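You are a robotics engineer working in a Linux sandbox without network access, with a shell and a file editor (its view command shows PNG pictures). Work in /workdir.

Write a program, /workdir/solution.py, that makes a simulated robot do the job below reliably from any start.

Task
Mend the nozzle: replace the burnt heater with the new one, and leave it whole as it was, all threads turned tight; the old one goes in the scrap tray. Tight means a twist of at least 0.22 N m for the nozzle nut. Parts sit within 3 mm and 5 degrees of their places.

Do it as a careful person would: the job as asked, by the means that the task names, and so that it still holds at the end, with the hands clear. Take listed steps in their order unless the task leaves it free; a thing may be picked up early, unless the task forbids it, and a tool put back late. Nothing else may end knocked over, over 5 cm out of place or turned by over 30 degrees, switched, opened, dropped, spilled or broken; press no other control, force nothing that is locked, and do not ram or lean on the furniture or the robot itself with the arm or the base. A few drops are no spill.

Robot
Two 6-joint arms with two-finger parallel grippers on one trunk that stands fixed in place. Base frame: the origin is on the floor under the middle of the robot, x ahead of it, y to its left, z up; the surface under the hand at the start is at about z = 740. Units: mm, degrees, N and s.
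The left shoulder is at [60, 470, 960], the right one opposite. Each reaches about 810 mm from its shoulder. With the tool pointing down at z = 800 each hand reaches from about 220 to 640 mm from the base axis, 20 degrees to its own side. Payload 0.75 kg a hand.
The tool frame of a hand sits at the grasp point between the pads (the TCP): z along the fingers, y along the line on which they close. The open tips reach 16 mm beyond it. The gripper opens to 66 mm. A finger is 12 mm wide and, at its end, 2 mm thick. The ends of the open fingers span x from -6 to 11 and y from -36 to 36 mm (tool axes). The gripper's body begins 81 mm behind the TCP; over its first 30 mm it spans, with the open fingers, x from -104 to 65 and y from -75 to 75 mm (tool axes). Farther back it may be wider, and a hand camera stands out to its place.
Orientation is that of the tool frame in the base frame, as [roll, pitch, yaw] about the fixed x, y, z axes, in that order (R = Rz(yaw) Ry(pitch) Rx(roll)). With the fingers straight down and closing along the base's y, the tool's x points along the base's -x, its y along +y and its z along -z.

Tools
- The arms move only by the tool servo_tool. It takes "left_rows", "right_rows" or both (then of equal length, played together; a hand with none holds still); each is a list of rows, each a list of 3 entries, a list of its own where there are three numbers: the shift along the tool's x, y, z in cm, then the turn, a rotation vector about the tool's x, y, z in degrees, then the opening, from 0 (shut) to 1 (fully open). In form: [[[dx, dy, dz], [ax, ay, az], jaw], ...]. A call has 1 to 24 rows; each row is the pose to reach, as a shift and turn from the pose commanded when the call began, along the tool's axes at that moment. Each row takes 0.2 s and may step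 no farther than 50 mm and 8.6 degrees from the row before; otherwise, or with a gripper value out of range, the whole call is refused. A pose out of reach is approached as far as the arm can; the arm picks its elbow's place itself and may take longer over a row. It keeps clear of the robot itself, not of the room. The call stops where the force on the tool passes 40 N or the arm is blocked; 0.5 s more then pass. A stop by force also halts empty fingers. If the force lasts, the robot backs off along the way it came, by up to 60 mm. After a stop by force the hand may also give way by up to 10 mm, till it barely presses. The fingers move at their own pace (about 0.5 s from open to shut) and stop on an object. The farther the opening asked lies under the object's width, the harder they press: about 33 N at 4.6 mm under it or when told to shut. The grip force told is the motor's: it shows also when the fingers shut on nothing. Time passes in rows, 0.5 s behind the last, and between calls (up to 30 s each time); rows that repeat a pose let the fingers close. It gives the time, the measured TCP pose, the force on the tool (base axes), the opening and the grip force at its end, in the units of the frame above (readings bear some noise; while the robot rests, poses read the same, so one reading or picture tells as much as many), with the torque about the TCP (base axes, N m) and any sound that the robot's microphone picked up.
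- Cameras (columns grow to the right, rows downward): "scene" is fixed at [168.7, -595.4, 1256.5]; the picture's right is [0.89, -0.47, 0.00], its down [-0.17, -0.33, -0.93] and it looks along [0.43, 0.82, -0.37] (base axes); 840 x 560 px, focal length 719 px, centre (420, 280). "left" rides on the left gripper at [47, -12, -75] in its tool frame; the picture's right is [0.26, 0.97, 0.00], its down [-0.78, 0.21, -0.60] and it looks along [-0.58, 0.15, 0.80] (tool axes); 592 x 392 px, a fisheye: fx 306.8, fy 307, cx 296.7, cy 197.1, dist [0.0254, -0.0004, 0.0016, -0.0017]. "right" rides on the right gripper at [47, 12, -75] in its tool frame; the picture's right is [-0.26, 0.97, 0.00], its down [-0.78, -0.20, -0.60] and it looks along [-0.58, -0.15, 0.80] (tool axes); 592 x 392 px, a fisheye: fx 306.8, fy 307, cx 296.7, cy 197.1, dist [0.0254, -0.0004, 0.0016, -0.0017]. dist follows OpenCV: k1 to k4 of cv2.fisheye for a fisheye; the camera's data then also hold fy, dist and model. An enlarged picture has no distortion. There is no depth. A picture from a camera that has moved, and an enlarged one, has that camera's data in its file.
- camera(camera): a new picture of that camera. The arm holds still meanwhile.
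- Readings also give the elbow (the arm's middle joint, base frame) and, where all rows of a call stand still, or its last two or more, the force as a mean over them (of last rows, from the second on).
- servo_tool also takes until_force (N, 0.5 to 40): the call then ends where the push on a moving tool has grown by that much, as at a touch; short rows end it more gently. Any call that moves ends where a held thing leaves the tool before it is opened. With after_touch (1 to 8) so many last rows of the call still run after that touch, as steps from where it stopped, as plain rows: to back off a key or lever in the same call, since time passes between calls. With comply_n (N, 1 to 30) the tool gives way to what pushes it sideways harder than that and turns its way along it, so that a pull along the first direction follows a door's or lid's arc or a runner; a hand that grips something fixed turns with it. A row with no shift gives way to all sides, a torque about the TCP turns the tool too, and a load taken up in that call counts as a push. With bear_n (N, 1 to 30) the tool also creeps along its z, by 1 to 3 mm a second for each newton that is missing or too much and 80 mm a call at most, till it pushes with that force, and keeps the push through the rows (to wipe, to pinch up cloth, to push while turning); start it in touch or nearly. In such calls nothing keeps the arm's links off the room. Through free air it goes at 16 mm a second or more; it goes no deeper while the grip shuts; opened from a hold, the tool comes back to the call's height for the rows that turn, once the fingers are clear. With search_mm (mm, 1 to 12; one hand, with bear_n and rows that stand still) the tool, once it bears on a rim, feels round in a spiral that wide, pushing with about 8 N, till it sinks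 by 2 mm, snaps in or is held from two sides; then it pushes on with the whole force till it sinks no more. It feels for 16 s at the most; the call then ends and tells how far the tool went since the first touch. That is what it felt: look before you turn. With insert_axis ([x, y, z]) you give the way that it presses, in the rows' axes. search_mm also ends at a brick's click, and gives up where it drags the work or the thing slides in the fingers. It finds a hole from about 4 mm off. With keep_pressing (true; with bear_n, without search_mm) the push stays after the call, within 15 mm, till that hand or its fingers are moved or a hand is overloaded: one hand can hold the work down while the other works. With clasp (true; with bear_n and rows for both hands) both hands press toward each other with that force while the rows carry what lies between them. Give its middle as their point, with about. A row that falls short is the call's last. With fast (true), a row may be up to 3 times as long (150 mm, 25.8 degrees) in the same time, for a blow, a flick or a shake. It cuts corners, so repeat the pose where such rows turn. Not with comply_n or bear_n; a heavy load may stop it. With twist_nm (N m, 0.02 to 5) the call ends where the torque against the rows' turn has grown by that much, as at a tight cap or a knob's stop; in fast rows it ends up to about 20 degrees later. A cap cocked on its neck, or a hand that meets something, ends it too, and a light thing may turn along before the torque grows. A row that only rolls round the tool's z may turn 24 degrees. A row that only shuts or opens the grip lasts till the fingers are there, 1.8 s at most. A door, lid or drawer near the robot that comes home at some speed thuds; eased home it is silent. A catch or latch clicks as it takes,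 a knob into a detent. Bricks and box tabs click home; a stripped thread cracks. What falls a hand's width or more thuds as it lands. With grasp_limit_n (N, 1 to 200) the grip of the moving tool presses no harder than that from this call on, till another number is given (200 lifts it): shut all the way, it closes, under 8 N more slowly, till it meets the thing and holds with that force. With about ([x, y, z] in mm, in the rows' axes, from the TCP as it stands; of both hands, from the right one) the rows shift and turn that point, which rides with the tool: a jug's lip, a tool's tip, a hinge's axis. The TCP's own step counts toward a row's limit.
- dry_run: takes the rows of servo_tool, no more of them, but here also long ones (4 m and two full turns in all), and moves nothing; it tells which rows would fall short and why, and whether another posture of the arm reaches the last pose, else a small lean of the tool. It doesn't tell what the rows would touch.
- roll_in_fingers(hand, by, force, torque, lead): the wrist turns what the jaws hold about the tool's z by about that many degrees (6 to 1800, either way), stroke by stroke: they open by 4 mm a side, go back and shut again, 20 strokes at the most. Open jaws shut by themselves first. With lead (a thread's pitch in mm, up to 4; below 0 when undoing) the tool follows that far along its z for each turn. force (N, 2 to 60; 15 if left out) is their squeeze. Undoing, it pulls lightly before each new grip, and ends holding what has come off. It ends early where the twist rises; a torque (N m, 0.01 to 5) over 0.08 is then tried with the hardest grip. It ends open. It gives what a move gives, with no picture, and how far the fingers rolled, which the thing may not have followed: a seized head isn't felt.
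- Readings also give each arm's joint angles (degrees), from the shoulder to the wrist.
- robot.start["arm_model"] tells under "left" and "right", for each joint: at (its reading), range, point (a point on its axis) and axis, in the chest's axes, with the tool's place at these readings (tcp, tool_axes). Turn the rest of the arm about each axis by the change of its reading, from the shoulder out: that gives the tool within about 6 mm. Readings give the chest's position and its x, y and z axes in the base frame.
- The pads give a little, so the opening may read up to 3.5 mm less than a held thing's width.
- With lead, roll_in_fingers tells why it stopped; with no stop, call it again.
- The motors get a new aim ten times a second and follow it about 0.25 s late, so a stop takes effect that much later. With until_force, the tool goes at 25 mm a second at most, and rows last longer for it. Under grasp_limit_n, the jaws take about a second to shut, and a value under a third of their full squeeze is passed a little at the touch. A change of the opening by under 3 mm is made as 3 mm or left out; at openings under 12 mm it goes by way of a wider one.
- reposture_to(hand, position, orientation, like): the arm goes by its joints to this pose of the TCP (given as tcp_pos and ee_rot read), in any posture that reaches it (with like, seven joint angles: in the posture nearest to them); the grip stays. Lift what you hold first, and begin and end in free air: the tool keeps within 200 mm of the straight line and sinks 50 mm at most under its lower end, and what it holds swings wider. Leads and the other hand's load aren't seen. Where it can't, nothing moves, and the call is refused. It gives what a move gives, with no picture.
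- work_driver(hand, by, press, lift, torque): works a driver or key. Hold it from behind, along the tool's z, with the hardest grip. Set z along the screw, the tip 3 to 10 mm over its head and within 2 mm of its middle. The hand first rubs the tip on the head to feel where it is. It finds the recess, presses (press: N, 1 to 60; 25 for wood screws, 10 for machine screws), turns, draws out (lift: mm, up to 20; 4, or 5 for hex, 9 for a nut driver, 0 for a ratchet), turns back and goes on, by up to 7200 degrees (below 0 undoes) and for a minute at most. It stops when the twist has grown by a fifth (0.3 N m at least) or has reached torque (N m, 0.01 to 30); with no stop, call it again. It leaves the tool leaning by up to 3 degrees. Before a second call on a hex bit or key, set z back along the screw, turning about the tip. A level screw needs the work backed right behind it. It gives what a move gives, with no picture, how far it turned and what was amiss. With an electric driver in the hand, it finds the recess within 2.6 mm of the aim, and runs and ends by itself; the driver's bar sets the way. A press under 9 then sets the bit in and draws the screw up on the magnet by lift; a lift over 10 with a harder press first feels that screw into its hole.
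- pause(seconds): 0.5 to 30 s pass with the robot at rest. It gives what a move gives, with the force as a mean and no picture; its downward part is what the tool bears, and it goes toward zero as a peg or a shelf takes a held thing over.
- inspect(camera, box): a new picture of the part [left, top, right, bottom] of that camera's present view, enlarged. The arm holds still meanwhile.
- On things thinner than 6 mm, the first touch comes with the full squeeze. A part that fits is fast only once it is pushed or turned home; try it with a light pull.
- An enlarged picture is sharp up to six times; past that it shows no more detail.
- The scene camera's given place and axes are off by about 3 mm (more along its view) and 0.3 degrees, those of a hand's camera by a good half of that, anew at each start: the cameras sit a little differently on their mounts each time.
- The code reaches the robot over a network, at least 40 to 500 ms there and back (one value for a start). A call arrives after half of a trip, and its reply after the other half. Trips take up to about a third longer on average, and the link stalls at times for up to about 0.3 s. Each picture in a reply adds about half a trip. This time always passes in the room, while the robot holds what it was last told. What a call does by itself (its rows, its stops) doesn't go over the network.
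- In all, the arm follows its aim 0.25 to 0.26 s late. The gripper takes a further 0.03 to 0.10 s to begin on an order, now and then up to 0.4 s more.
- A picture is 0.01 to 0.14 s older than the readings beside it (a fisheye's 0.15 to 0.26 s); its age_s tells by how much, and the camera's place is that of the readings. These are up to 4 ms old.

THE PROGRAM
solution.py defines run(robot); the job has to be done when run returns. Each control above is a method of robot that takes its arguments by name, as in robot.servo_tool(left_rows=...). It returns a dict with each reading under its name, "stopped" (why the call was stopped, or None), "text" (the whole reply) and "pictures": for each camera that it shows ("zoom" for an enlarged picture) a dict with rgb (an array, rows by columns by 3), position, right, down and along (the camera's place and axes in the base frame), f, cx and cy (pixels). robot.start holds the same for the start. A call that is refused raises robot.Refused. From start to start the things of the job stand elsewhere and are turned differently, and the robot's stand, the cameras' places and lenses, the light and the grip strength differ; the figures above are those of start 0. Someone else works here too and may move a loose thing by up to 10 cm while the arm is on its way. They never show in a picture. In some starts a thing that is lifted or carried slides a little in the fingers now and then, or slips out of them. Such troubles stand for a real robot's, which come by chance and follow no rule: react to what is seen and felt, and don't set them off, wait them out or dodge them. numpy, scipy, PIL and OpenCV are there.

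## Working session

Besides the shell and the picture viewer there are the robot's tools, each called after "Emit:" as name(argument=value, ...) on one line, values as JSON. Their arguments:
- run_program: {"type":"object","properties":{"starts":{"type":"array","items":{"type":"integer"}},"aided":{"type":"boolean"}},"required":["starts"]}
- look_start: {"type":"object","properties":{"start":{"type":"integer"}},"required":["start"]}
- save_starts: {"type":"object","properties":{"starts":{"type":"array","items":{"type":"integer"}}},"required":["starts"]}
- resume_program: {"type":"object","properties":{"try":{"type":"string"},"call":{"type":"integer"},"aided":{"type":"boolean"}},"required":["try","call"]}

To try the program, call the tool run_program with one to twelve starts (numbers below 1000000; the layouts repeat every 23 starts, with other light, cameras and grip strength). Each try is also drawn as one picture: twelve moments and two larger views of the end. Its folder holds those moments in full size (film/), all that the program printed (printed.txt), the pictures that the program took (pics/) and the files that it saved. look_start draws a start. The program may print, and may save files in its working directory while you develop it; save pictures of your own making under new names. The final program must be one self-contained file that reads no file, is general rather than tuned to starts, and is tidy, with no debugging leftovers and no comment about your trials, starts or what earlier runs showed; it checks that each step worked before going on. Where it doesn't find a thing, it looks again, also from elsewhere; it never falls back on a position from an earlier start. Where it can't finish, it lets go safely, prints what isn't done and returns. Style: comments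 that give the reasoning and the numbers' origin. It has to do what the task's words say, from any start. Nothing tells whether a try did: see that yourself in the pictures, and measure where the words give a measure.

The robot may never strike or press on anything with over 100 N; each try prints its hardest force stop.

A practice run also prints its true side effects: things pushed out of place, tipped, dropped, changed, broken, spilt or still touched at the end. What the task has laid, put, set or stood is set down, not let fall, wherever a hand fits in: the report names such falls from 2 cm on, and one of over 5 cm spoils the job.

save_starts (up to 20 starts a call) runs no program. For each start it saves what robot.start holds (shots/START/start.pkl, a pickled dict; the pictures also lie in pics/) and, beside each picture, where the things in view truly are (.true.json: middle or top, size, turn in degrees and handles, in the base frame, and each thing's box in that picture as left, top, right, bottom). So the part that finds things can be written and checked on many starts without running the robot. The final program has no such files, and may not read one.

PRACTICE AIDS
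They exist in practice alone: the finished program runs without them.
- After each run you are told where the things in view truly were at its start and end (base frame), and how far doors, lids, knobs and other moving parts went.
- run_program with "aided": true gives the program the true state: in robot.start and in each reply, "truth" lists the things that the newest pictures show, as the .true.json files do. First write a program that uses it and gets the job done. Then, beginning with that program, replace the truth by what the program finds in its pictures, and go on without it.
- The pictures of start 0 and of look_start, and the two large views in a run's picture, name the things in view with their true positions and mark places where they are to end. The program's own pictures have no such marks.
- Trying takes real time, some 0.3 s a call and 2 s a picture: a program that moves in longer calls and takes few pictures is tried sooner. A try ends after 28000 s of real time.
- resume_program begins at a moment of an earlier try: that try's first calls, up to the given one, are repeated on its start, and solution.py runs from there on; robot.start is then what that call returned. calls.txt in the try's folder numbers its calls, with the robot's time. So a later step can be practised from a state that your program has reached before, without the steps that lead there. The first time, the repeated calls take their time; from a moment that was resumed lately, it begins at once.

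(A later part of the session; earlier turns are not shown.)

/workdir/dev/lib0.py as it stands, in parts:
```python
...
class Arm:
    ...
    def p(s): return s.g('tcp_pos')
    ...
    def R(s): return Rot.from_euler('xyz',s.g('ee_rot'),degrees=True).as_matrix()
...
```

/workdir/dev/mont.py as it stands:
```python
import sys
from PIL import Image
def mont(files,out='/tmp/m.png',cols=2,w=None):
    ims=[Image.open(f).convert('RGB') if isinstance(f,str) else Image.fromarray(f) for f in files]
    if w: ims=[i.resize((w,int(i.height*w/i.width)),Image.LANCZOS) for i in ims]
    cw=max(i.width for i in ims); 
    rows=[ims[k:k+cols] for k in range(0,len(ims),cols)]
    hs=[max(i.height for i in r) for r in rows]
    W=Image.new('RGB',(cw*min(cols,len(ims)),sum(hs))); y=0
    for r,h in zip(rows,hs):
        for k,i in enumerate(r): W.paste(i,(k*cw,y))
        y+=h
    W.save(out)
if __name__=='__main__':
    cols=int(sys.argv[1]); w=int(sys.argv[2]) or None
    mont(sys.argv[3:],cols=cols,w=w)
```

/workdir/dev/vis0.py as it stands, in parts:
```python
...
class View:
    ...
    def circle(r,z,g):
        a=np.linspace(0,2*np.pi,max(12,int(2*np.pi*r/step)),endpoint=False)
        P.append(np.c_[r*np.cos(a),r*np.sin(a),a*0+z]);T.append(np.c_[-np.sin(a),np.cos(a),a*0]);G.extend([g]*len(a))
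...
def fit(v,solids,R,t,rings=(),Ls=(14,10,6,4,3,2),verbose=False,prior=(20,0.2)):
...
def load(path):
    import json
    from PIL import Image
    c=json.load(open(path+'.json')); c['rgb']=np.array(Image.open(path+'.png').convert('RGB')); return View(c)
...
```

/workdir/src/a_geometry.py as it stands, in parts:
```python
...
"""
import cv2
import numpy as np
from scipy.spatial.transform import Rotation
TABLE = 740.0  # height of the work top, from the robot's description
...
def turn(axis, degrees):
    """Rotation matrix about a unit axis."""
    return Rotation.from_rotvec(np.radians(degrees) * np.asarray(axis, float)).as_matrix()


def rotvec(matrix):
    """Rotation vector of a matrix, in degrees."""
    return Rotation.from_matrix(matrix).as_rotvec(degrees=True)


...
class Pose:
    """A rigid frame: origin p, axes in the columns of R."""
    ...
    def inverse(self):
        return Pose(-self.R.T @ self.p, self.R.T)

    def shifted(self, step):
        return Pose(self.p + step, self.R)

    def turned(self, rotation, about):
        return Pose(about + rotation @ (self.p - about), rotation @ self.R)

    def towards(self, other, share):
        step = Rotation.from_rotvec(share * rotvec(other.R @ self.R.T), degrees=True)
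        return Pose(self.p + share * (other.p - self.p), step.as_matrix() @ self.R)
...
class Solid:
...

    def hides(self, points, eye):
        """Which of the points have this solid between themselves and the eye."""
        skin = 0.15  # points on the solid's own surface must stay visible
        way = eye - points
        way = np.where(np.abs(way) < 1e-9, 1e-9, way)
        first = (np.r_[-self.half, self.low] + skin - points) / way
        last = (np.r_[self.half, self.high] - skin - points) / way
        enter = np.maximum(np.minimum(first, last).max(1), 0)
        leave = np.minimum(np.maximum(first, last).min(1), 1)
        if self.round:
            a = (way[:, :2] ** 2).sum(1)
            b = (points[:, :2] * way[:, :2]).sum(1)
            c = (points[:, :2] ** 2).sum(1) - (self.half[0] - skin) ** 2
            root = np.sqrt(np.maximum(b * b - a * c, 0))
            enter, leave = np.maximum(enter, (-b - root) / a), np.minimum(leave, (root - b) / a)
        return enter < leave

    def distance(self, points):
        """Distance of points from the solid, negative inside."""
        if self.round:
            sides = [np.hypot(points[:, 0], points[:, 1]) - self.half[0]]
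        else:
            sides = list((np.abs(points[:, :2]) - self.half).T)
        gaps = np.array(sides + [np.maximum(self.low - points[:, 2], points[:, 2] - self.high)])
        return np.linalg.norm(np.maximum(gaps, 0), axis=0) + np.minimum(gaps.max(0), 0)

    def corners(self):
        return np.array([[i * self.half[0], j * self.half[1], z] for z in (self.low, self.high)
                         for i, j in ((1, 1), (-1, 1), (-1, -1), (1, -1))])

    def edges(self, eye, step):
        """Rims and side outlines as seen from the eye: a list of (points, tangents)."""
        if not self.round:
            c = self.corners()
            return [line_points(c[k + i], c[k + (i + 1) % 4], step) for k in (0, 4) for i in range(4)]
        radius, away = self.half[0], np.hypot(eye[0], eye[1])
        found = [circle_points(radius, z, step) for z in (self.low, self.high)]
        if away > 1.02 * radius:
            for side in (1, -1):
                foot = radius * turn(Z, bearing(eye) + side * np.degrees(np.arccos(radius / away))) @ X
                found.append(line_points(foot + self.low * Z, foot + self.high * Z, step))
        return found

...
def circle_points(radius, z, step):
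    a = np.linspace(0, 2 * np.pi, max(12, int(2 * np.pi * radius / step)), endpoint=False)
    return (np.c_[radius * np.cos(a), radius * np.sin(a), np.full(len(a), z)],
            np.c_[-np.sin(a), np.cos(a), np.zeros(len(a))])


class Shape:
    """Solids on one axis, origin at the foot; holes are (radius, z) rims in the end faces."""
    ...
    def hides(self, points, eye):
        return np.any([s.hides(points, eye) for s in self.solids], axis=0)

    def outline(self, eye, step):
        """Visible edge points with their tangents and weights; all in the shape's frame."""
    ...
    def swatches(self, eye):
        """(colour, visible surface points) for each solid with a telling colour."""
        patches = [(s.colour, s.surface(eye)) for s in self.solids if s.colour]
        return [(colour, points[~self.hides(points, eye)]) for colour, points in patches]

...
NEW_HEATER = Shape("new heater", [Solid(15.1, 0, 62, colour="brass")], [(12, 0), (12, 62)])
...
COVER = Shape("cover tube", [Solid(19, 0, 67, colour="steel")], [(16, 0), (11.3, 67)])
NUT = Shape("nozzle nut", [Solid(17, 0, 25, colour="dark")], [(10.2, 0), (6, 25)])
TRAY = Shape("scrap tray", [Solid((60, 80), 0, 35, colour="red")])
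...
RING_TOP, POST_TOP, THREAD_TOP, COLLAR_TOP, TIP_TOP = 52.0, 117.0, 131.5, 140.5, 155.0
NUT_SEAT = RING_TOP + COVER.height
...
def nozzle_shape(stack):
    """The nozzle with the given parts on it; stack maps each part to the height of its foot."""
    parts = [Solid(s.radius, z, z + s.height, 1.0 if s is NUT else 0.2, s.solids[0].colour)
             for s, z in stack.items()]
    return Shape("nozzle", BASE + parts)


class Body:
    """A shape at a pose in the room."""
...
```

View /tmp/m.png

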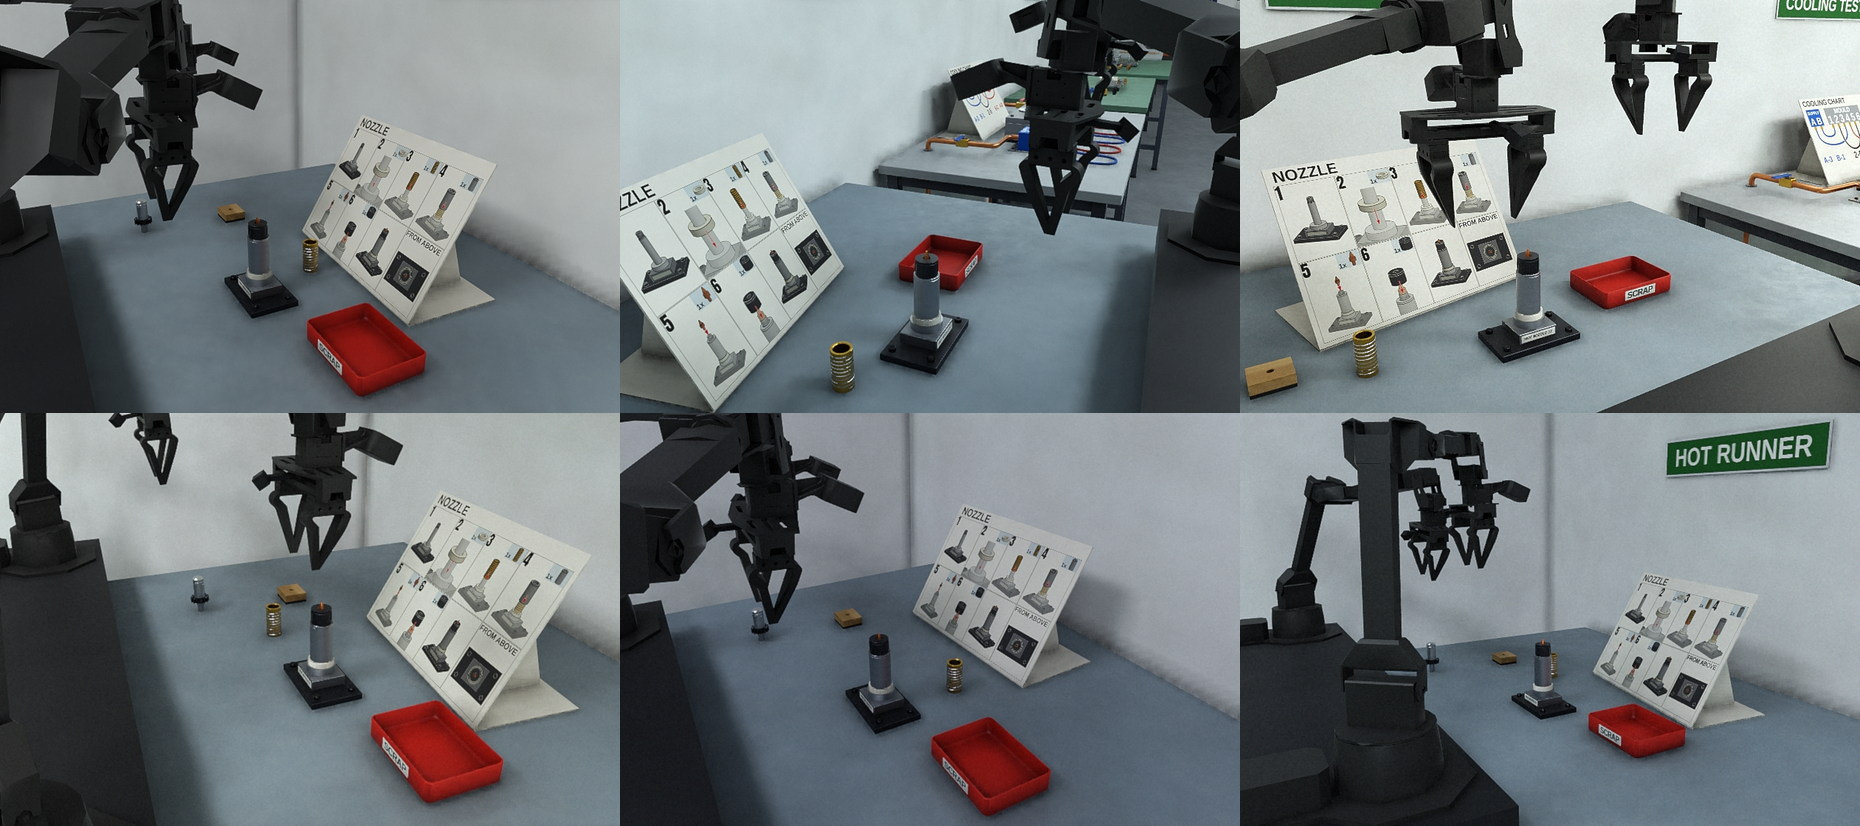

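```bash
cd /workdir; ls runs/007_start0/pics runs/007_start7/pics runs/006_start0/pics| grep png | tr '\n' ' '; cat dev/e5.py; python3 - <<'E'
import pickle
st=pickle.load(open('shots/0/start.pkl','rb'))
print(st.keys()); print(st['arm_model']['left']); print({k:v for k,v in st['pictures']['left'].items() if k!='rgb'})
E
python3 dev/mont.py 4 470 runs/007_start0/pics/*zoom*.png
```

```text
060_left.png 070_left.png 071_zoom.png 074_zoom.png 078_left.png 079_scene.png 080_zoom.png 082_zoom.png 084_zoom.png 087_zoom.png 088_left.png 089_zoom.png 094_scene.png 102_zoom.png 108_zoom.png 111_zoom.png 112_zoom.png 113_left.png 120_scene.png 000_left.png 000_right.png 000_scene.png 001_left.png 006_zoom.png 009_zoom.png 013_zoom.png 017_zoom.png 021_zoom.png 026_zoom.png 029_zoom.png 033_zoom.png 037_zoom.png 041_zoom.png 046_zoom.png 049_zoom.png 053_zoom.png 057_zoom.png 061_zoom.png 066_zoom.png 069_zoom.png 073_zoom.png 077_zoom.png 081_zoom.png 087_zoom.png 090_zoom.png 094_zoom.png 099_zoom.png 102_zoom.png 107_zoom.png 110_zoom.png 114_zoom.png 119_zoom.png 122_zoom.png 127_zoom.png 130_zoom.png 133_zoom.png 138_zoom.png 141_zoom.png 146_zoom.png 149_zoom.png 153_zoom.png 157_zoom.png 161_zoom.png 000_left.png 000_right.png 000_scene.png 001_right.png 007_zoom.png 011_zoom.png 014_zoom.png 019_zoom.png 023_zoom.png 028_zoom.png 031_zoom.png 035_zoom.png 040_zoom.png 043_zoom.png 048_zoom.png 052_zoom.png 055_zoom.png 060_zoom.png 063_zoom.png 068_zoom.png 072_zoom.png 075_zoom.png 080_zoom.png 084_zoom.png 090_zoom.png 094_zoom.png 097_zoom.png 102_zoom.png 106_zoom.png 111_zoom.png 114_zoom.png 118_zoom.png 122_zoom.png 126_zoom.png 131_zoom.png 134_zoom.png 137_zoom.png 142_zoom.png 145_zoom.png 150_zoom.png 153_zoom.png 157_zoom.png 161_zoom.png 165_zoom.png def tool(az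,al): return rz(az)@DOWN@Ry(-al)
def run(robot):
    side='left' if truth(robot.start)['cover tube']['centre'][1]>0 else 'right'
    c=np.array(truth(robot.start)['cover tube']['centre']); sy=470 if side=='left' else -470
    L=Arm(robot,side); E=Eye(L); rng=np.random.default_rng(1)
    C=[L.p.copy(),DOWN.copy()]; log=[]
    def rec(r,kind): log.append(dict(kind=kind,cp=C[0].copy(),cR=C[1].copy(),p=L.p,R=L.R,q=L.g('joint angles'),F=L.g('ft_force'),T=L.g('torque'),t=r['clock'],stop=r['stopped']))
    def cmd(p,R,hold=2):
        d=C[1].T@(p-C[0]); w=Rot.from_matrix(C[1].T@R).as_rotvec(degrees=True)
        n=max(1,int(np.ceil(max(np.linalg.norm(d)/20,np.linalg.norm(w)/6))))
        rows=[[list(d*k/n/10),list(w*k/n),1.0] for k in range(1,n+1)]
        r=robot.servo_tool(**{side+'_rows':rows+[rows[-1]]*hold}); L.last=r; C[:]=[p.copy(),R.copy()]; rec(r,'move')
    R,t=np.eye(3),np.array([c[0],c[1],740.]); az=np.degrees(np.arctan2(c[1]-sy,c[0]-60))
    if side=='right':
        robot.servo_tool(left_rows=[[[0,2*k,0],[0,0,0],1] for k in range(1,10)])
    rec(robot.start,'start')
    for al,z,back in ((0,180,0),(20,185,40)):
        base=t+[0,0,z]-back*rz(az)[:,0]; T=tool(az,al); cmd(base,T)
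        for k in range(40):
            if k%4==0: p=base+rng.uniform(-1,1,3)*[15,15,15]; Q=Rot.from_rotvec(rng.uniform(-2,2,3),degrees=True).as_matrix()@T
            else: p=C[0]+rng.uniform(-1,1,3)*[4,4,4]; Q=C[1]
            cmd(p,Q)
            if k%5==0: r=robot.pause(seconds=1.5); L.last=r; rec(r,'pause')
            if k%2==0:
                v=E.look(corners(WHOLE,R,t)); R,t2,s=coarse(v,WHOLE,R,t,60); R,t2,s=fit(v,WHOLE,R,t2)
                log[-1].update(fR=R,ft=t2,fs=s)
    pickle.dump((log,robot.start['arm_model'],side),open('log.pkl','wb'))
dict_keys(['stopped', 'text', 'clock', 'left_tcp_pos', 'left_ee_rot', 'left_ft_force', 'left_torque', 'left_opening', 'left_gripper_force', 'left_joint angles', 'left_elbow', 'right_tcp_pos', 'right_ee_rot', 'right_ft_force', 'right_torque', 'right_opening', 'right_gripper_force', 'right_joint angles', 'right_elbow', 'chest position', 'chest axes', 'pictures', 'arm_model'])
{'at': [22.77, 1.33, 0.0, 91.29, -0.1, 88.09, 22.69], 'range': [[-175.0, 175.0], [-104.0, 70.0], [0.0, 0.0], [2.0, 178.0], [-175.0, 175.0], [-105.0, 126.0], [-175.0, 175.0]], 'point': [[60.0, 470.0, -48.0], [60.0, 470.0, 0.0], [60.0, 470.0, 0.0], [121.3, 444.3, 298.5], [305.5, 366.9, 289.4], [397.7, 328.3, 284.8], [396.5, 329.0, 180.1]], 'axis': [[0.0, 0.0, -1.0], [0.387, 0.9221, 0.0], [0.0, 0.0, 0.0], [0.387, 0.9221, 0.0], [-0.9211, 0.3866, 0.0457], [0.3871, 0.922, 0.0018], [0.0107, -0.0064, 0.9999]], 'slides': [False, False, False, False, False, False, False], 'tcp': [395.6, 329.6, 85.1], 'tool_axes': [[-1.0, 0.0006, 0.01], [0.0007, 1.0, 0.0064], [-0.01, 0.0064, -0.9999]]}
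{'position': array([ 349. ,  316. , 1120.9]), 'right': array([-0.2562,  0.9666,  0.0101]), 'down': array([0.7817, 0.201 , 0.5904]), 'along': array([ 0.5686,  0.1591, -0.8071]), 'f': 306.8, 'cx': 296.7, 'cy': 197.1, 'fy': 307.0, 'dist': array([ 0.0254, -0.0004,  0.0016, -0.0017]), 'model': 'fisheye', 'age_s': 0.179}
```

View /tmp/m.png

```text
read_image /tmp/m.png failed: ret.returncode=1, ret.stderr=b'convert: the picture is 1880x4700 pixels; each side may be at most 4096\n'
```

```bash
cd /workdir; python3 dev/mont.py 4 470 runs/006_start0/pics/*zoom*.png runs/006_start0/pics/*left.png runs/007_start0/pics/087_zoom.png
```

```text
(no output)
```

View /tmp/m.png

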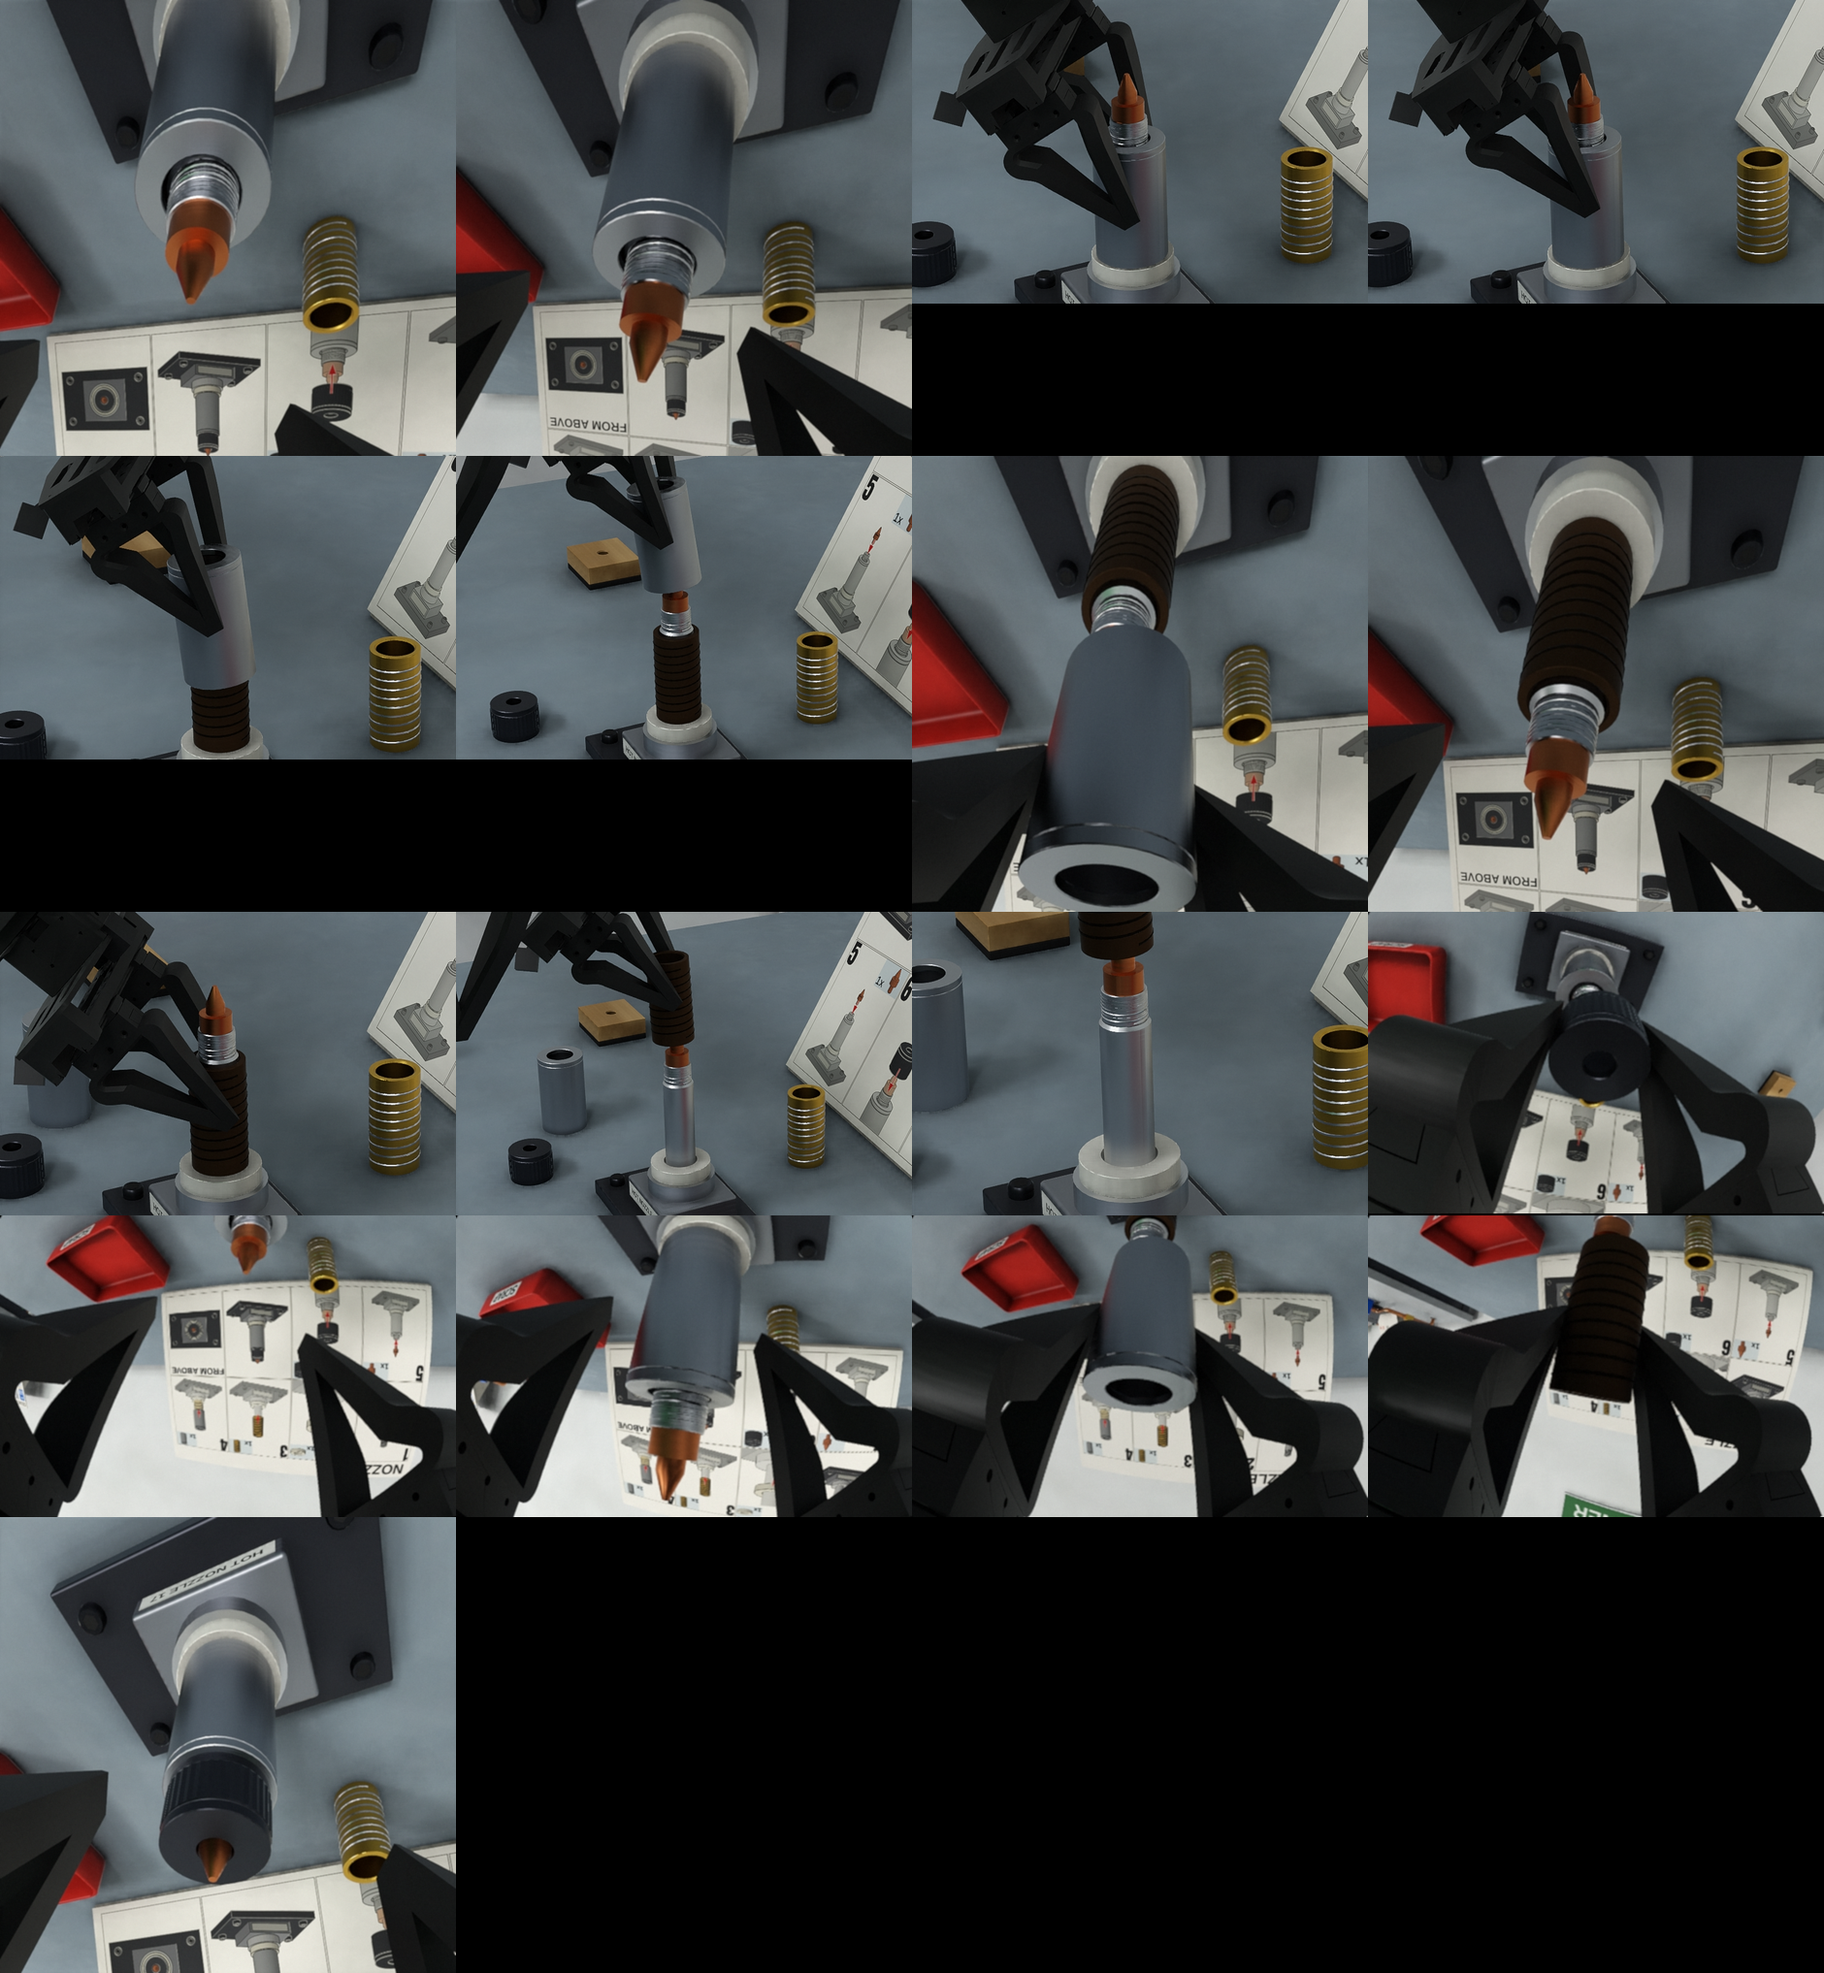

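```bash
cd /workdir; python3 - <<'E'
s=open('src/a_geometry.py').read()
s=s.replace('''    def hides(self, points, eye):
        back = self.pose.inverse()
        return self.shape.hides(back(points), back(eye))

''','')
s=s.replace('''    def corners(self):
        return self.pose(self.shape.corners())
''','''    def hulls(self, margin=0.0):
        return [self.pose(s.hull(margin)) for s in self.shape.solids]

    def points(self):
        return np.concatenate(self.hulls())
''')
s=s.replace('''
    def corners(self):
        return np.concatenate([s.corners() for s in self.solids])
''','')
s=s.replace('''    def corners(self):
        return np.array([[i * self.half[0], j * self.half[1], z] for z in (self.low, self.high)
                         for i, j in ((1, 1), (-1, 1), (-1, -1), (1, -1))])
''','''    def hull(self, margin=0.0):
        """Points round the lower rim, then round the upper one, that span the solid."""
        rim = circle_points(1, 0, 0.4)[0][:, :2] if self.round else [(1, 1), (-1, 1), (-1, -1), (1, -1)]
        return np.array([[*(self.half + margin) * xy, z]
                         for z in (self.low - margin, self.high + margin) for xy in rim])
''')
s=s.replace("c = self.corners()","c = self.hull()")
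s=s.replace("import cv2\n","import copy\n\nimport cv2\n")
open('src/a_geometry.py','w').write(s)
E
cat > src/b_vision.py <<'EOF'


# ---------------------------------------------------------------- pictures

class Camera:
    """Place and lens of the camera that took a picture."""

    def __init__(self, picture):
        u, _, vt = np.linalg.svd(np.array([picture[k] for k in ("right", "down", "along")], float).T)
        self.pose = Pose(picture["position"], u @ vt)
        self.size = np.array(np.shape(picture["rgb"])[1::-1])
        self.focal = np.array([picture["f"], picture.get("fy", picture["f"])], float)
        self.centre = np.array([picture["cx"], picture["cy"]], float) - 0.5
        self.fisheye = picture.get("dist") if picture.get("model") == "fisheye" else None

    def moved(self, motion):
        other = copy.copy(self)
        other.pose = motion @ self.pose
        return other

    def project(self, points):
        local = (np.asarray(points, float) - self.pose.p) @ self.pose.R
        flat, depth = local[..., :2], local[..., 2:]
        if self.fisheye is None:
            return self.centre + self.focal * flat / np.maximum(depth, 1.0)
        off = np.maximum(np.linalg.norm(flat, axis=-1, keepdims=True), 1e-9)
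        theta = np.minimum(np.arctan2(off, depth), 1.5)
        bent = theta * (1 + sum(k * theta ** (2 * i + 2) for i, k in enumerate(self.fisheye)))
        return self.centre + self.focal * flat * bent / off

    def directions(self, points, tangents):
        """Unit vectors in the picture along edges that run through these points."""
        along = self.project(points + 0.1 * tangents) - self.project(points)
        return along / (np.linalg.norm(along, axis=-1, keepdims=True) + 1e-12)

    def scale(self, point):
        """Pixels for one millimetre at this point."""
        return self.focal[0] / np.linalg.norm(point - self.pose.p)

    def box(self, points, margin):
        """The part of the frame that holds these points and `margin` mm around them."""
        pixels, margin = self.project(points), margin * self.scale(points.mean(0))
        low = np.clip(pixels.min(0) - margin, 0, self.size - 40)
        high = np.clip(pixels.max(0) + margin, low + 40, self.size)
        return [int(v) for v in (*low, *high)]


class View(Camera):
    """A picture with its camera."""

    def __init__(self, picture):
        super().__init__(picture)
        self.rgb = np.ascontiguousarray(np.asarray(picture["rgb"])[..., :3])
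        # Logarithms make an edge equally strong in bright and dim light.
        self.log = cv2.GaussianBlur(np.log(self.rgb.astype(np.float32) + 20), (0, 0), 0.8)
        self.blind = np.zeros(self.rgb.shape[:2], np.uint8)
        self.cache = {}

    def masked(self, hulls):
        """The same view, blind wherever one of these convex clouds of points stands."""
        other = copy.copy(self)
        other.blind = self.blind.copy()
        for points in hulls:
            points = points[(points - self.pose.p) @ self.pose.axis > 5]
            if len(points) > 2:
                pixels = np.clip(self.project(points), -20000, 20000).astype(np.int32)
                cv2.fillConvexPoly(other.blind, cv2.convexHull(pixels), 1)
        return other

    def pick(self, image, pixels, shrink=1):
        """Values of an image at pixels; the image may be smaller than the picture."""
        at = ((pixels + 0.5) / shrink).astype(int)
        return image[np.clip(at[..., 1], 0, image.shape[0] - 1), np.clip(at[..., 0], 0, image.shape[1] - 1)]

    def shows(self, pixels):
        return ((pixels > 2) & (pixels < self.size - 3)).all(-1) & (self.pick(self.blind, pixels) == 0)

    def edge_maps(self, shrink):
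        """Edge strength (0 to 1) for eight edge directions, in a shrunk copy of the picture."""
        if shrink not in self.cache:
            small = cv2.resize(self.log, None, fx=1 / shrink, fy=1 / shrink, interpolation=cv2.INTER_AREA)
            gx, gy = cv2.Sobel(small, cv2.CV_32F, 1, 0) / 8, cv2.Sobel(small, cv2.CV_32F, 0, 1) / 8
            maps = []
            for a in np.arange(8) * np.pi / 8:
                across = np.linalg.norm(gy * np.cos(a) - gx * np.sin(a), axis=2)
                along = np.linalg.norm(gx * np.cos(a) + gy * np.sin(a), axis=2)
                edge = np.maximum(across - along - 0.005, 0)
                maps.append(cv2.GaussianBlur(edge / (edge + 0.04), (0, 0), 0.6))
            self.cache[shrink] = np.array(maps)
        return self.cache[shrink]

    def colour_map(self, colour):
        """Where the picture has the named colour; wide limits leave room for light and cast."""
        if colour not in self.cache:
            r, g, b = cv2.GaussianBlur(self.rgb.astype(np.float32), (0, 0), 1.0).transpose(2, 0, 1) + 4
            light = (r + g + b) / 3
            bluish = (b > 1.08 * r) & (g > 1.03 * r) & (light > 45)
            table = np.median(light[bluish]) if bluish.mean() > 0.03 else np.median(light)
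            tests = {"red": (r > 2.2 * g) & (r > 2.2 * b),
                     "brass": (r > 1.35 * b) & (g > 1.2 * b) & (g > 0.62 * r),
                     "dark": (light < 0.62 * table) & (r < 2.2 * g),
                     "white": light > 1.05 * table,
                     "steel": (light > 0.4 * table) & (r < 1.25 * b)}
            self.cache[colour] = tests[colour].astype(np.float32)
        return self.cache[colour]

    def profiles(self, pixels, along, reach):
        """Edge strength on a line across each outline point, from -reach to reach pixels."""
        across = np.c_[along[:, 1], -along[:, 0]]
        grid = (pixels[:, None, None] + np.arange(-reach - 1, reach + 2)[:, None, None] * across[:, None, None]
                + np.array([-2, 0, 2])[:, None] * along[:, None, None])
        flat = grid.reshape(len(pixels), -1, 2).astype(np.float32)
        values = cv2.remap(self.log, flat[..., 0], flat[..., 1], cv2.INTER_LINEAR,
                           borderMode=cv2.BORDER_REPLICATE).reshape(grid.shape[:3] + (3,)).mean(2)
        return np.linalg.norm(values[:, 2:] - values[:, :-2], axis=2) / 2, across


def rate_colour(view, body, offsets):
    """For each offset of a body, how far its surface has the right colours (1: fully)."""
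    rating = np.ones(len(offsets))
    for colour, patch in body.shape.swatches(body.pose.inverse()(view.pose.p)):
        pixels = view.project(body.pose(patch) + offsets[:, None])
        seen = view.shows(pixels)
        hits = (view.pick(view.colour_map(colour), pixels) * seen).sum(1)
        # Glare and shade spoil some points, so six in ten earn full marks.
        rating *= 0.25 + 0.75 * np.minimum((hits + 0.5) / (0.6 * seen.sum(1) + 0.6), 1)
    return rating


def rate_edges(view, body, offsets, spacing):
    """For each offset of a body, how far edges lie within about `spacing` mm of its outline."""
    points, tangents, weights = body.shape.outline(body.pose.inverse()(view.pose.p), max(2.5, body.shape.radius / 12))
    points, weights = body.pose(points), np.sqrt(weights)
    along = view.directions(points, tangents @ body.pose.R.T)
    direction = np.round(np.arctan2(along[:, 1], along[:, 0]) / np.pi * 8).astype(int) % 8
    shrink = int(np.clip(round(0.55 * spacing * view.scale(body.middle)), 1, 12))
    pixels = view.project(points + offsets[:, None])
    seen, strength = view.shows(pixels) * weights, np.zeros(pixels.shape[:2])
    for k, edges in enumerate(view.edge_maps(shrink)):
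        strength[:, direction == k] = view.pick(edges, pixels[:, direction == k], shrink)
    # A body of which less than half shows can't earn full marks.
    return (strength * seen).sum(1) / np.maximum(seen.sum(1), 0.5 * weights.sum())


def grid(reach, spacing, first=X, second=Y):
    """Offsets on a square grid in the plane of two directions."""
    steps = spacing * np.arange(-np.ceil(reach / spacing), np.ceil(reach / spacing) + 1)
    return (steps[:, None, None] * first + steps[:, None] * second).reshape(-1, 3)


def shortlist(view, bodies, offsets, spacing, keep):
    """Try each body at all offsets; the best placings of the best few."""
    found = []
    for body in bodies:
        colour = rate_colour(view, body, offsets)
        likely = colour >= min(0.6, colour.max())
        if colour.max() > 0.3:
            rating = colour[likely] * rate_edges(view, body, offsets[likely], spacing)
            found.append((rating.max(), body.shifted(offsets[likely][rating.argmax()])))
    return [body for _, body in sorted(found, key=lambda pair: -pair[0])[:keep]]


def sweep(view, bodies, reach, spacing, keep=4):
    """Slide bodies up to `reach` mm over the table; the best placings.

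    The area is cut into tiles so small that one outline serves for a whole tile.
    """
    middle = bodies[0].middle
    tile = min(max(0.12 * np.linalg.norm(middle - view.pose.p), 8 * spacing), 2 * reach)
    tiles = [step for step in grid(reach - tile / 2, tile)
             if view.shows(view.project(middle + step + grid(tile / 2, tile / 4))).any()]
    return shortlist(view, [body.shifted(step) for step in tiles for body in bodies],
                     grid(tile / 2, spacing), spacing, keep)


def refine(view, body, slack, leeway=(20.0, 12.0)):
    """Fit a body that is within `slack` mm of its place to the picture's edges.

    leeway (mm, degrees) holds the pose where the edges don't settle it; each may have three
    entries, for the room's axes.  Returns the fitted body and its support from 0 to 1.
    """
    shape, pose, pivot = body.shape, body.pose, Z * body.shape.height / 2
    scale = view.scale(body.middle)
    stiffness = 1 / np.r_[np.broadcast_to(leeway[0], 3), np.radians(np.broadcast_to(leeway[1], 3))] ** 2
    for blur in np.geomspace(max(slack * scale, 2.0), max(0.22 * scale, 1.0), 5):
        points, tangents, weights = shape.outline(pose.inverse()(view.pose.p), max(0.8, 3 / scale))
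        seen = view.shows(view.project(pose(points)))
        share = weights[seen].sum() / weights.sum()
        if (weights[seen] > 0).sum() < 15:
            return body, 0.0
        points, tangents, weights = points[seen], tangents[seen], weights[seen]
        pixels, reach = view.project(pose(points)), int(3 * blur) + 2
        profile, across = view.profiles(pixels, view.directions(pose(points), tangents @ pose.R.T), reach)
        a, b, c = profile[:, :-2], profile[:, 1:-1], profile[:, 2:]
        peak = (b > a) & (b >= c) & (b > 0.012)
        where = np.arange(1 - reach, reach) + np.where(peak, (a - c) / np.minimum(a - 2 * b + c, -1e-9) / 2, 0)
        strength = np.where(peak, b / (b + 0.04), 0)
        for _ in range(6):
            world = pose(points)
            now = view.project(world)
            gaps = where - ((now - pixels) * across).sum(1)[:, None]
            pull = strength * np.exp(-0.5 * (gaps / blur) ** 2)
            gap, match = gaps[np.arange(len(gaps)), pull.argmax(1)], pull.max(1)
            slope = np.stack([((view.project(world + 0.01 * e) - now) * across).sum(1) / 0.01 for e in (X, Y, Z)], 1)
            slope = np.c_[slope, np.cross(world - pose(pivot), slope)]
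            weight = match * weights / blur ** 2
            drift = np.r_[pose(pivot) - body.middle, np.radians(rotvec(pose.R @ body.pose.R.T))]
            step = np.linalg.solve(slope.T @ (slope * weight[:, None]) + np.diag(stiffness),
                                   slope.T @ (weight * gap) - stiffness * drift)
            pose = pose.turned(Rotation.from_rotvec(step[3:]).as_matrix(), pose(pivot)).shifted(step[:3])
    fitted = Body(shape, pose)
    support = (match * weights).sum() / weights.sum() * min(1.0, share / 0.3)
    return fitted, support * rate_colour(view, fitted, np.zeros((1, 3)))[0]


def best_fit(view, guesses, slack, leeway=(20.0, 12.0)):
    """Refine several guesses; the winner and its support."""
    return max((refine(view, body, slack, leeway) for body in guesses), key=lambda fit: fit[1], default=(None, 0.0))
EOF
python3 - <<'E'
s=open('/workdir/src/a_geometry.py').read()
s=s.replace('''    def distance(self, points):
        local = self.pose.inverse()(points)''','''    def shifted(self, step):
        return Body(self.shape, self.pose.shifted(step))

    def turned(self, rotation):
        return Body(self.shape, self.pose.turned(rotation, self.middle))

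    def distance(self, points):
        local = self.pose.inverse()(points)''')
open('/workdir/src/a_geometry.py','w').write(s)
E
cat > dev/dbg.py <<'EOF'
def draw(v,bodies,scale=1):
    im=v.rgb.copy(); im[v.blind>0]=(im[v.blind>0]*0.7+np.array([0,0,70])).astype(np.uint8)
    im=cv2.resize(im,None,fx=scale,fy=scale,interpolation=cv2.INTER_CUBIC)
    for k,b in enumerate(bodies):
        if b is None: continue
        P,T,W=b.shape.outline(b.pose.inverse()(v.pose.p),max(1.5,7/scale/v.scale(b.middle))); U=v.project(b.pose(P))
        for u in U[v.shows(U)]:
            cv2.circle(im,tuple(int(x) for x in ((u+.5)*scale-.5)*16),13,[(0,255,0),(255,0,255),(0,255,255),(255,255,0)][k%4],-1,cv2.LINE_AA,4)
    return im
def loadpic(path):
    import json
    from PIL import Image
    c=json.load(open(path+'.json')); c['rgb']=np.array(Image.open(path+'.png').convert('RGB')); return c
EOF
cat > /tmp/a.py <<'EOF'
for f in ('src/a_geometry.py','src/b_vision.py','dev/dbg.py'): exec(open(f).read())
import sys,pickle,json,time; sys.path.insert(0,'dev'); from mont import mont
np.set_printoptions(precision=1,suppress=True)
W=nozzle_shape({COVER:RING_TOP,NUT:NUT_SEAT}); STEM=Shape('stem',W.solids[2:])
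FLAT=((20,20,.3),(.05,.05,10))
for s in map(int,sys.argv[1:]):
    st=pickle.load(open(f'shots/{s}/start.pkl','rb')); v=View(st['pictures']['scene'])
    th={t['name']:t for c in ('scene','left','right') for t in json.load(open(f'shots/{s}/pics/000_{c}.true.json'))['things']}
    t0=time.time(); mid=Pose([500,0,TABLE])
    c=sweep(v,[Body(STEM,mid)],450,5)
    c=[b for p in c for b in shortlist(v,[Body(W,p.pose).turned(turn(Z,a)) for a in range(-90,90,10)],grid(8,4),4,1)]
    fits=[best_fit(v,[p],3,FLAT) for p in c]; b,sc=max(fits,key=lambda x:x[1]); t1=time.time()
    out=f"{s} noz {b.pose.p[:2]-th['cover tube']['centre'][:2]} yaw {rotvec(b.pose.R)[2]:.1f} {np.array([int(f[1]*100) for f in fits])} {t1-t0:.1f}s"
    v=v.masked(b.hulls())
    c=sweep(v,[Body(NEW_HEATER,mid)],450,5)
    fits=[best_fit(v,[p],3,((20,20,.3),.05)) for p in c]; h,sc=max(fits,key=lambda x:x[1]); t2=time.time()
    out+=f" | heat {h.pose.p[:2]-th['new heater']['centre'][:2]} {np.array([int(f[1]*100) for f in fits])} {t2-t1:.1f}s"
    c=sweep(v,[Body(TRAY,mid).turned(turn(Z,a)) for a in range(-90,90,15)],560,12)
    fits=[best_fit(v,[p],7,FLAT) for p in c]; h,sc=max(fits,key=lambda x:x[1]); t3=time.time()
    out+=f" | tray {h.pose.p[:2]-th['cover tube']['centre'][:2]-[70,-240]} {rotvec(h.pose.R)[2]:.1f} {np.array([int(f[1]*100) for f in fits])} {t3-t2:.1f}s"
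    print(out,flush=True)
EOF
export OMP_NUM_THREADS=1 OPENBLAS_NUM_THREADS=1; timeout 100 python3 /tmp/a.py 0 1 2
```

```text
0 noz [-4.9  5.6] yaw 0.0 [64  6  5 13] 1.3s | heat [-7.7  0.7] [60 60  0  0] 0.1s | tray [-1.7  7.6] 0.4 [49 49 49 49] 0.7s
1 noz [-11.5 -13.7] yaw -0.0 [61  3  3 61] 1.1s | heat [-13.4 -13.1] [57 51  0  0] 0.1s | tray [-6.6 -2.6] 0.6 [52 52 42 35] 0.8s
2 noz [ 4.7 -0.3] yaw 0.3 [49 19 24 19] 1.3s | heat [ 5.3 -0.1] [59  0 32 59] 0.2s | tray [8.3 0.1] 0.1 [54 54 34 34] 0.6s
```

```bash
cd /workdir; export OMP_NUM_THREADS=1 OPENBLAS_NUM_THREADS=1; timeout 300 python3 /tmp/a.py $(seq 3 19)
cat > /tmp/b.py <<'EOF'
for f in ('src/a_geometry.py','src/b_vision.py','dev/dbg.py'): exec(open(f).read())
import sys,pickle,json,time; sys.path.insert(0,'dev'); from mont import mont
import glob
ims=[]
st=pickle.load(open('shots/0/start.pkl','rb'))
def tool(st,side): return Pose(st[side+'_tcp_pos'],Rotation.from_euler('xyz',st[side+'_ee_rot'],degrees=True).as_matrix())
def fingers(w):
    out=[]
    for s in (1,-1):
        P=[]
        for z,x0,x1,t in ((17,-7,7,4),(-45,-24,24,26),(-62,-30,30,30)):
            P+=[(x,s*(w/2+y),z) for x in (x0,x1) for y in (0,t)]
        out.append(np.array(P,float))
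    return out
cam=tool(st,'left').inverse()@Camera(st['pictures']['left']).pose
for pic,w in ((st['pictures']['left'],66),(loadpic('runs/006_start0/pics/060_left'),33),(loadpic('runs/006_start0/pics/088_left'),37.5),(loadpic('runs/006_start0/pics/070_left'),66)):
    v=View(pic); T=v.pose@cam.inverse()
    v=v.masked([T(h) for h in fingers(w)]); ims.append(draw(v,[],1.5))
mont(ims)
EOF
python3 /tmp/b.py
```

```text
3 noz [0.5 5.9] yaw -0.1 [63  6  5  3] 1.3s | heat [ -8.1 -11.3] [47 52  0  0] 0.1s | tray [3.8 0.7] 0.2 [51 51 52 52] 0.7s
4 noz [1.9 3.6] yaw -1.2 [67  5  5 11] 1.2s | heat [0.6 0.4] [62 57 52 35] 0.2s | tray [3.6 4. ] -0.1 [44 44 44 44] 0.7s
5 noz [ 2.3 14.9] yaw -0.3 [67  3  7 16] 1.4s | heat [ 0.3 16.1] [72 61 50  0] 0.2s | tray [ 5.3 12.3] 0.3 [65 65 65 43] 0.7s
6 noz [-3.2  3.9] yaw 0.0 [64  5  5  4] 1.3s | heat [-2.3  4.4] [67 56 46  0] 0.2s | tray [-0.8  4.9] 0.5 [56 56 55 56] 0.7s
7 noz [ 3.4 -3.4] yaw -0.1 [71 71 17 11] 1.1s | heat [ 0.9 -3.4] [61 52  0  0] 0.2s | tray [ 5.  -2.5] 0.3 [57 57 57 57] 0.6s
8 noz [9.8 5.7] yaw -0.5 [67  6 16  6] 1.6s | heat [9.2 4.2] [64  0  0 29] 0.2s | tray [11.6  4.2] -0.1 [56 56 56 56] 0.6s
9 noz [-5.2  2.7] yaw -0.6 [63 11 10  7] 1.4s | heat [-12.  -20.6] [44 50 55 39] 0.2s | tray [-1.6  5. ] 0.2 [45 41 41 45] 0.8s
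10 noz [ 4.4 -2.2] yaw -0.3 [66 66 66 66] 1.3s | heat [ 4.7 -6.9] [64 65 63 63] 0.2s | tray [4.9 1.6] -0.8 [45 34 37 46] 0.7s
11 noz [-53.9 270.6] yaw -9.4 [22 19 29 11] 1.4s | heat [-210.3  130.6] [ 0 11 23  8] 0.2s | tray [ -1.7 -19.9] -0.8 [49 55 49 55] 0.8s
12 noz [-1.7 -5.5] yaw -0.2 [53 53 32 34] 1.6s | heat [-1.9 -6.5] [78 48 53 19] 0.2s | tray [-0.1 -6.8] 0.9 [60 60 60 60] 0.7s
13 noz [ 4.3 -9. ] yaw 0.4 [57  3  8  6] 1.4s | heat [35.5 41.7] [ 0  0 36 27] 0.2s | tray [  5.3 -10.2] -0.3 [48 48 51 51] 0.7s
14 noz [-6.  -1.7] yaw 0.1 [49 25 10  7] 1.6s | heat [-5.2 -3. ] [56 61 39 35] 0.2s | tray [-3.   1.9] -0.2 [56 57 55 54] 0.6s
15 noz [-1.9  2.6] yaw -0.9 [68  9  6  4] 1.4s | heat [-1.7  2.7] [66 37 29 43] 0.2s | tray [0.1 4.8] -0.2 [47 47 48 48] 0.7s
16 noz [-4.9 10.6] yaw -0.6 [31 21  6 12] 1.6s | heat [-1.8 11.1] [62 48 40 54] 0.2s | tray [ 1.5 23.4] -0.1 [53 47 48 31] 0.7s
17 noz [  0.3 -17.2] yaw -1.1 [55 13 13 12] 1.1s | heat [ -5.  -23.8] [37 39  0 17] 0.2s | tray [ 1.8 -9.6] -0.0 [50 42 50 40] 0.5s
18 noz [-8.1 -6.4] yaw -0.8 [63 63 18 26] 1.4s | heat [-11.4  -8.1] [54 41 25 49] 0.2s | tray [-3.  -0.3] -0.1 [52 52 52 52] 0.7s
19 noz [6.6 2.4] yaw -0.1 [68 12  8  7] 1.4s | heat [6.  0.2] [67 36 35  0] 0.2s | tray [8.8 1.3] -0.3 [65 65 65 65] 0.7s
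```

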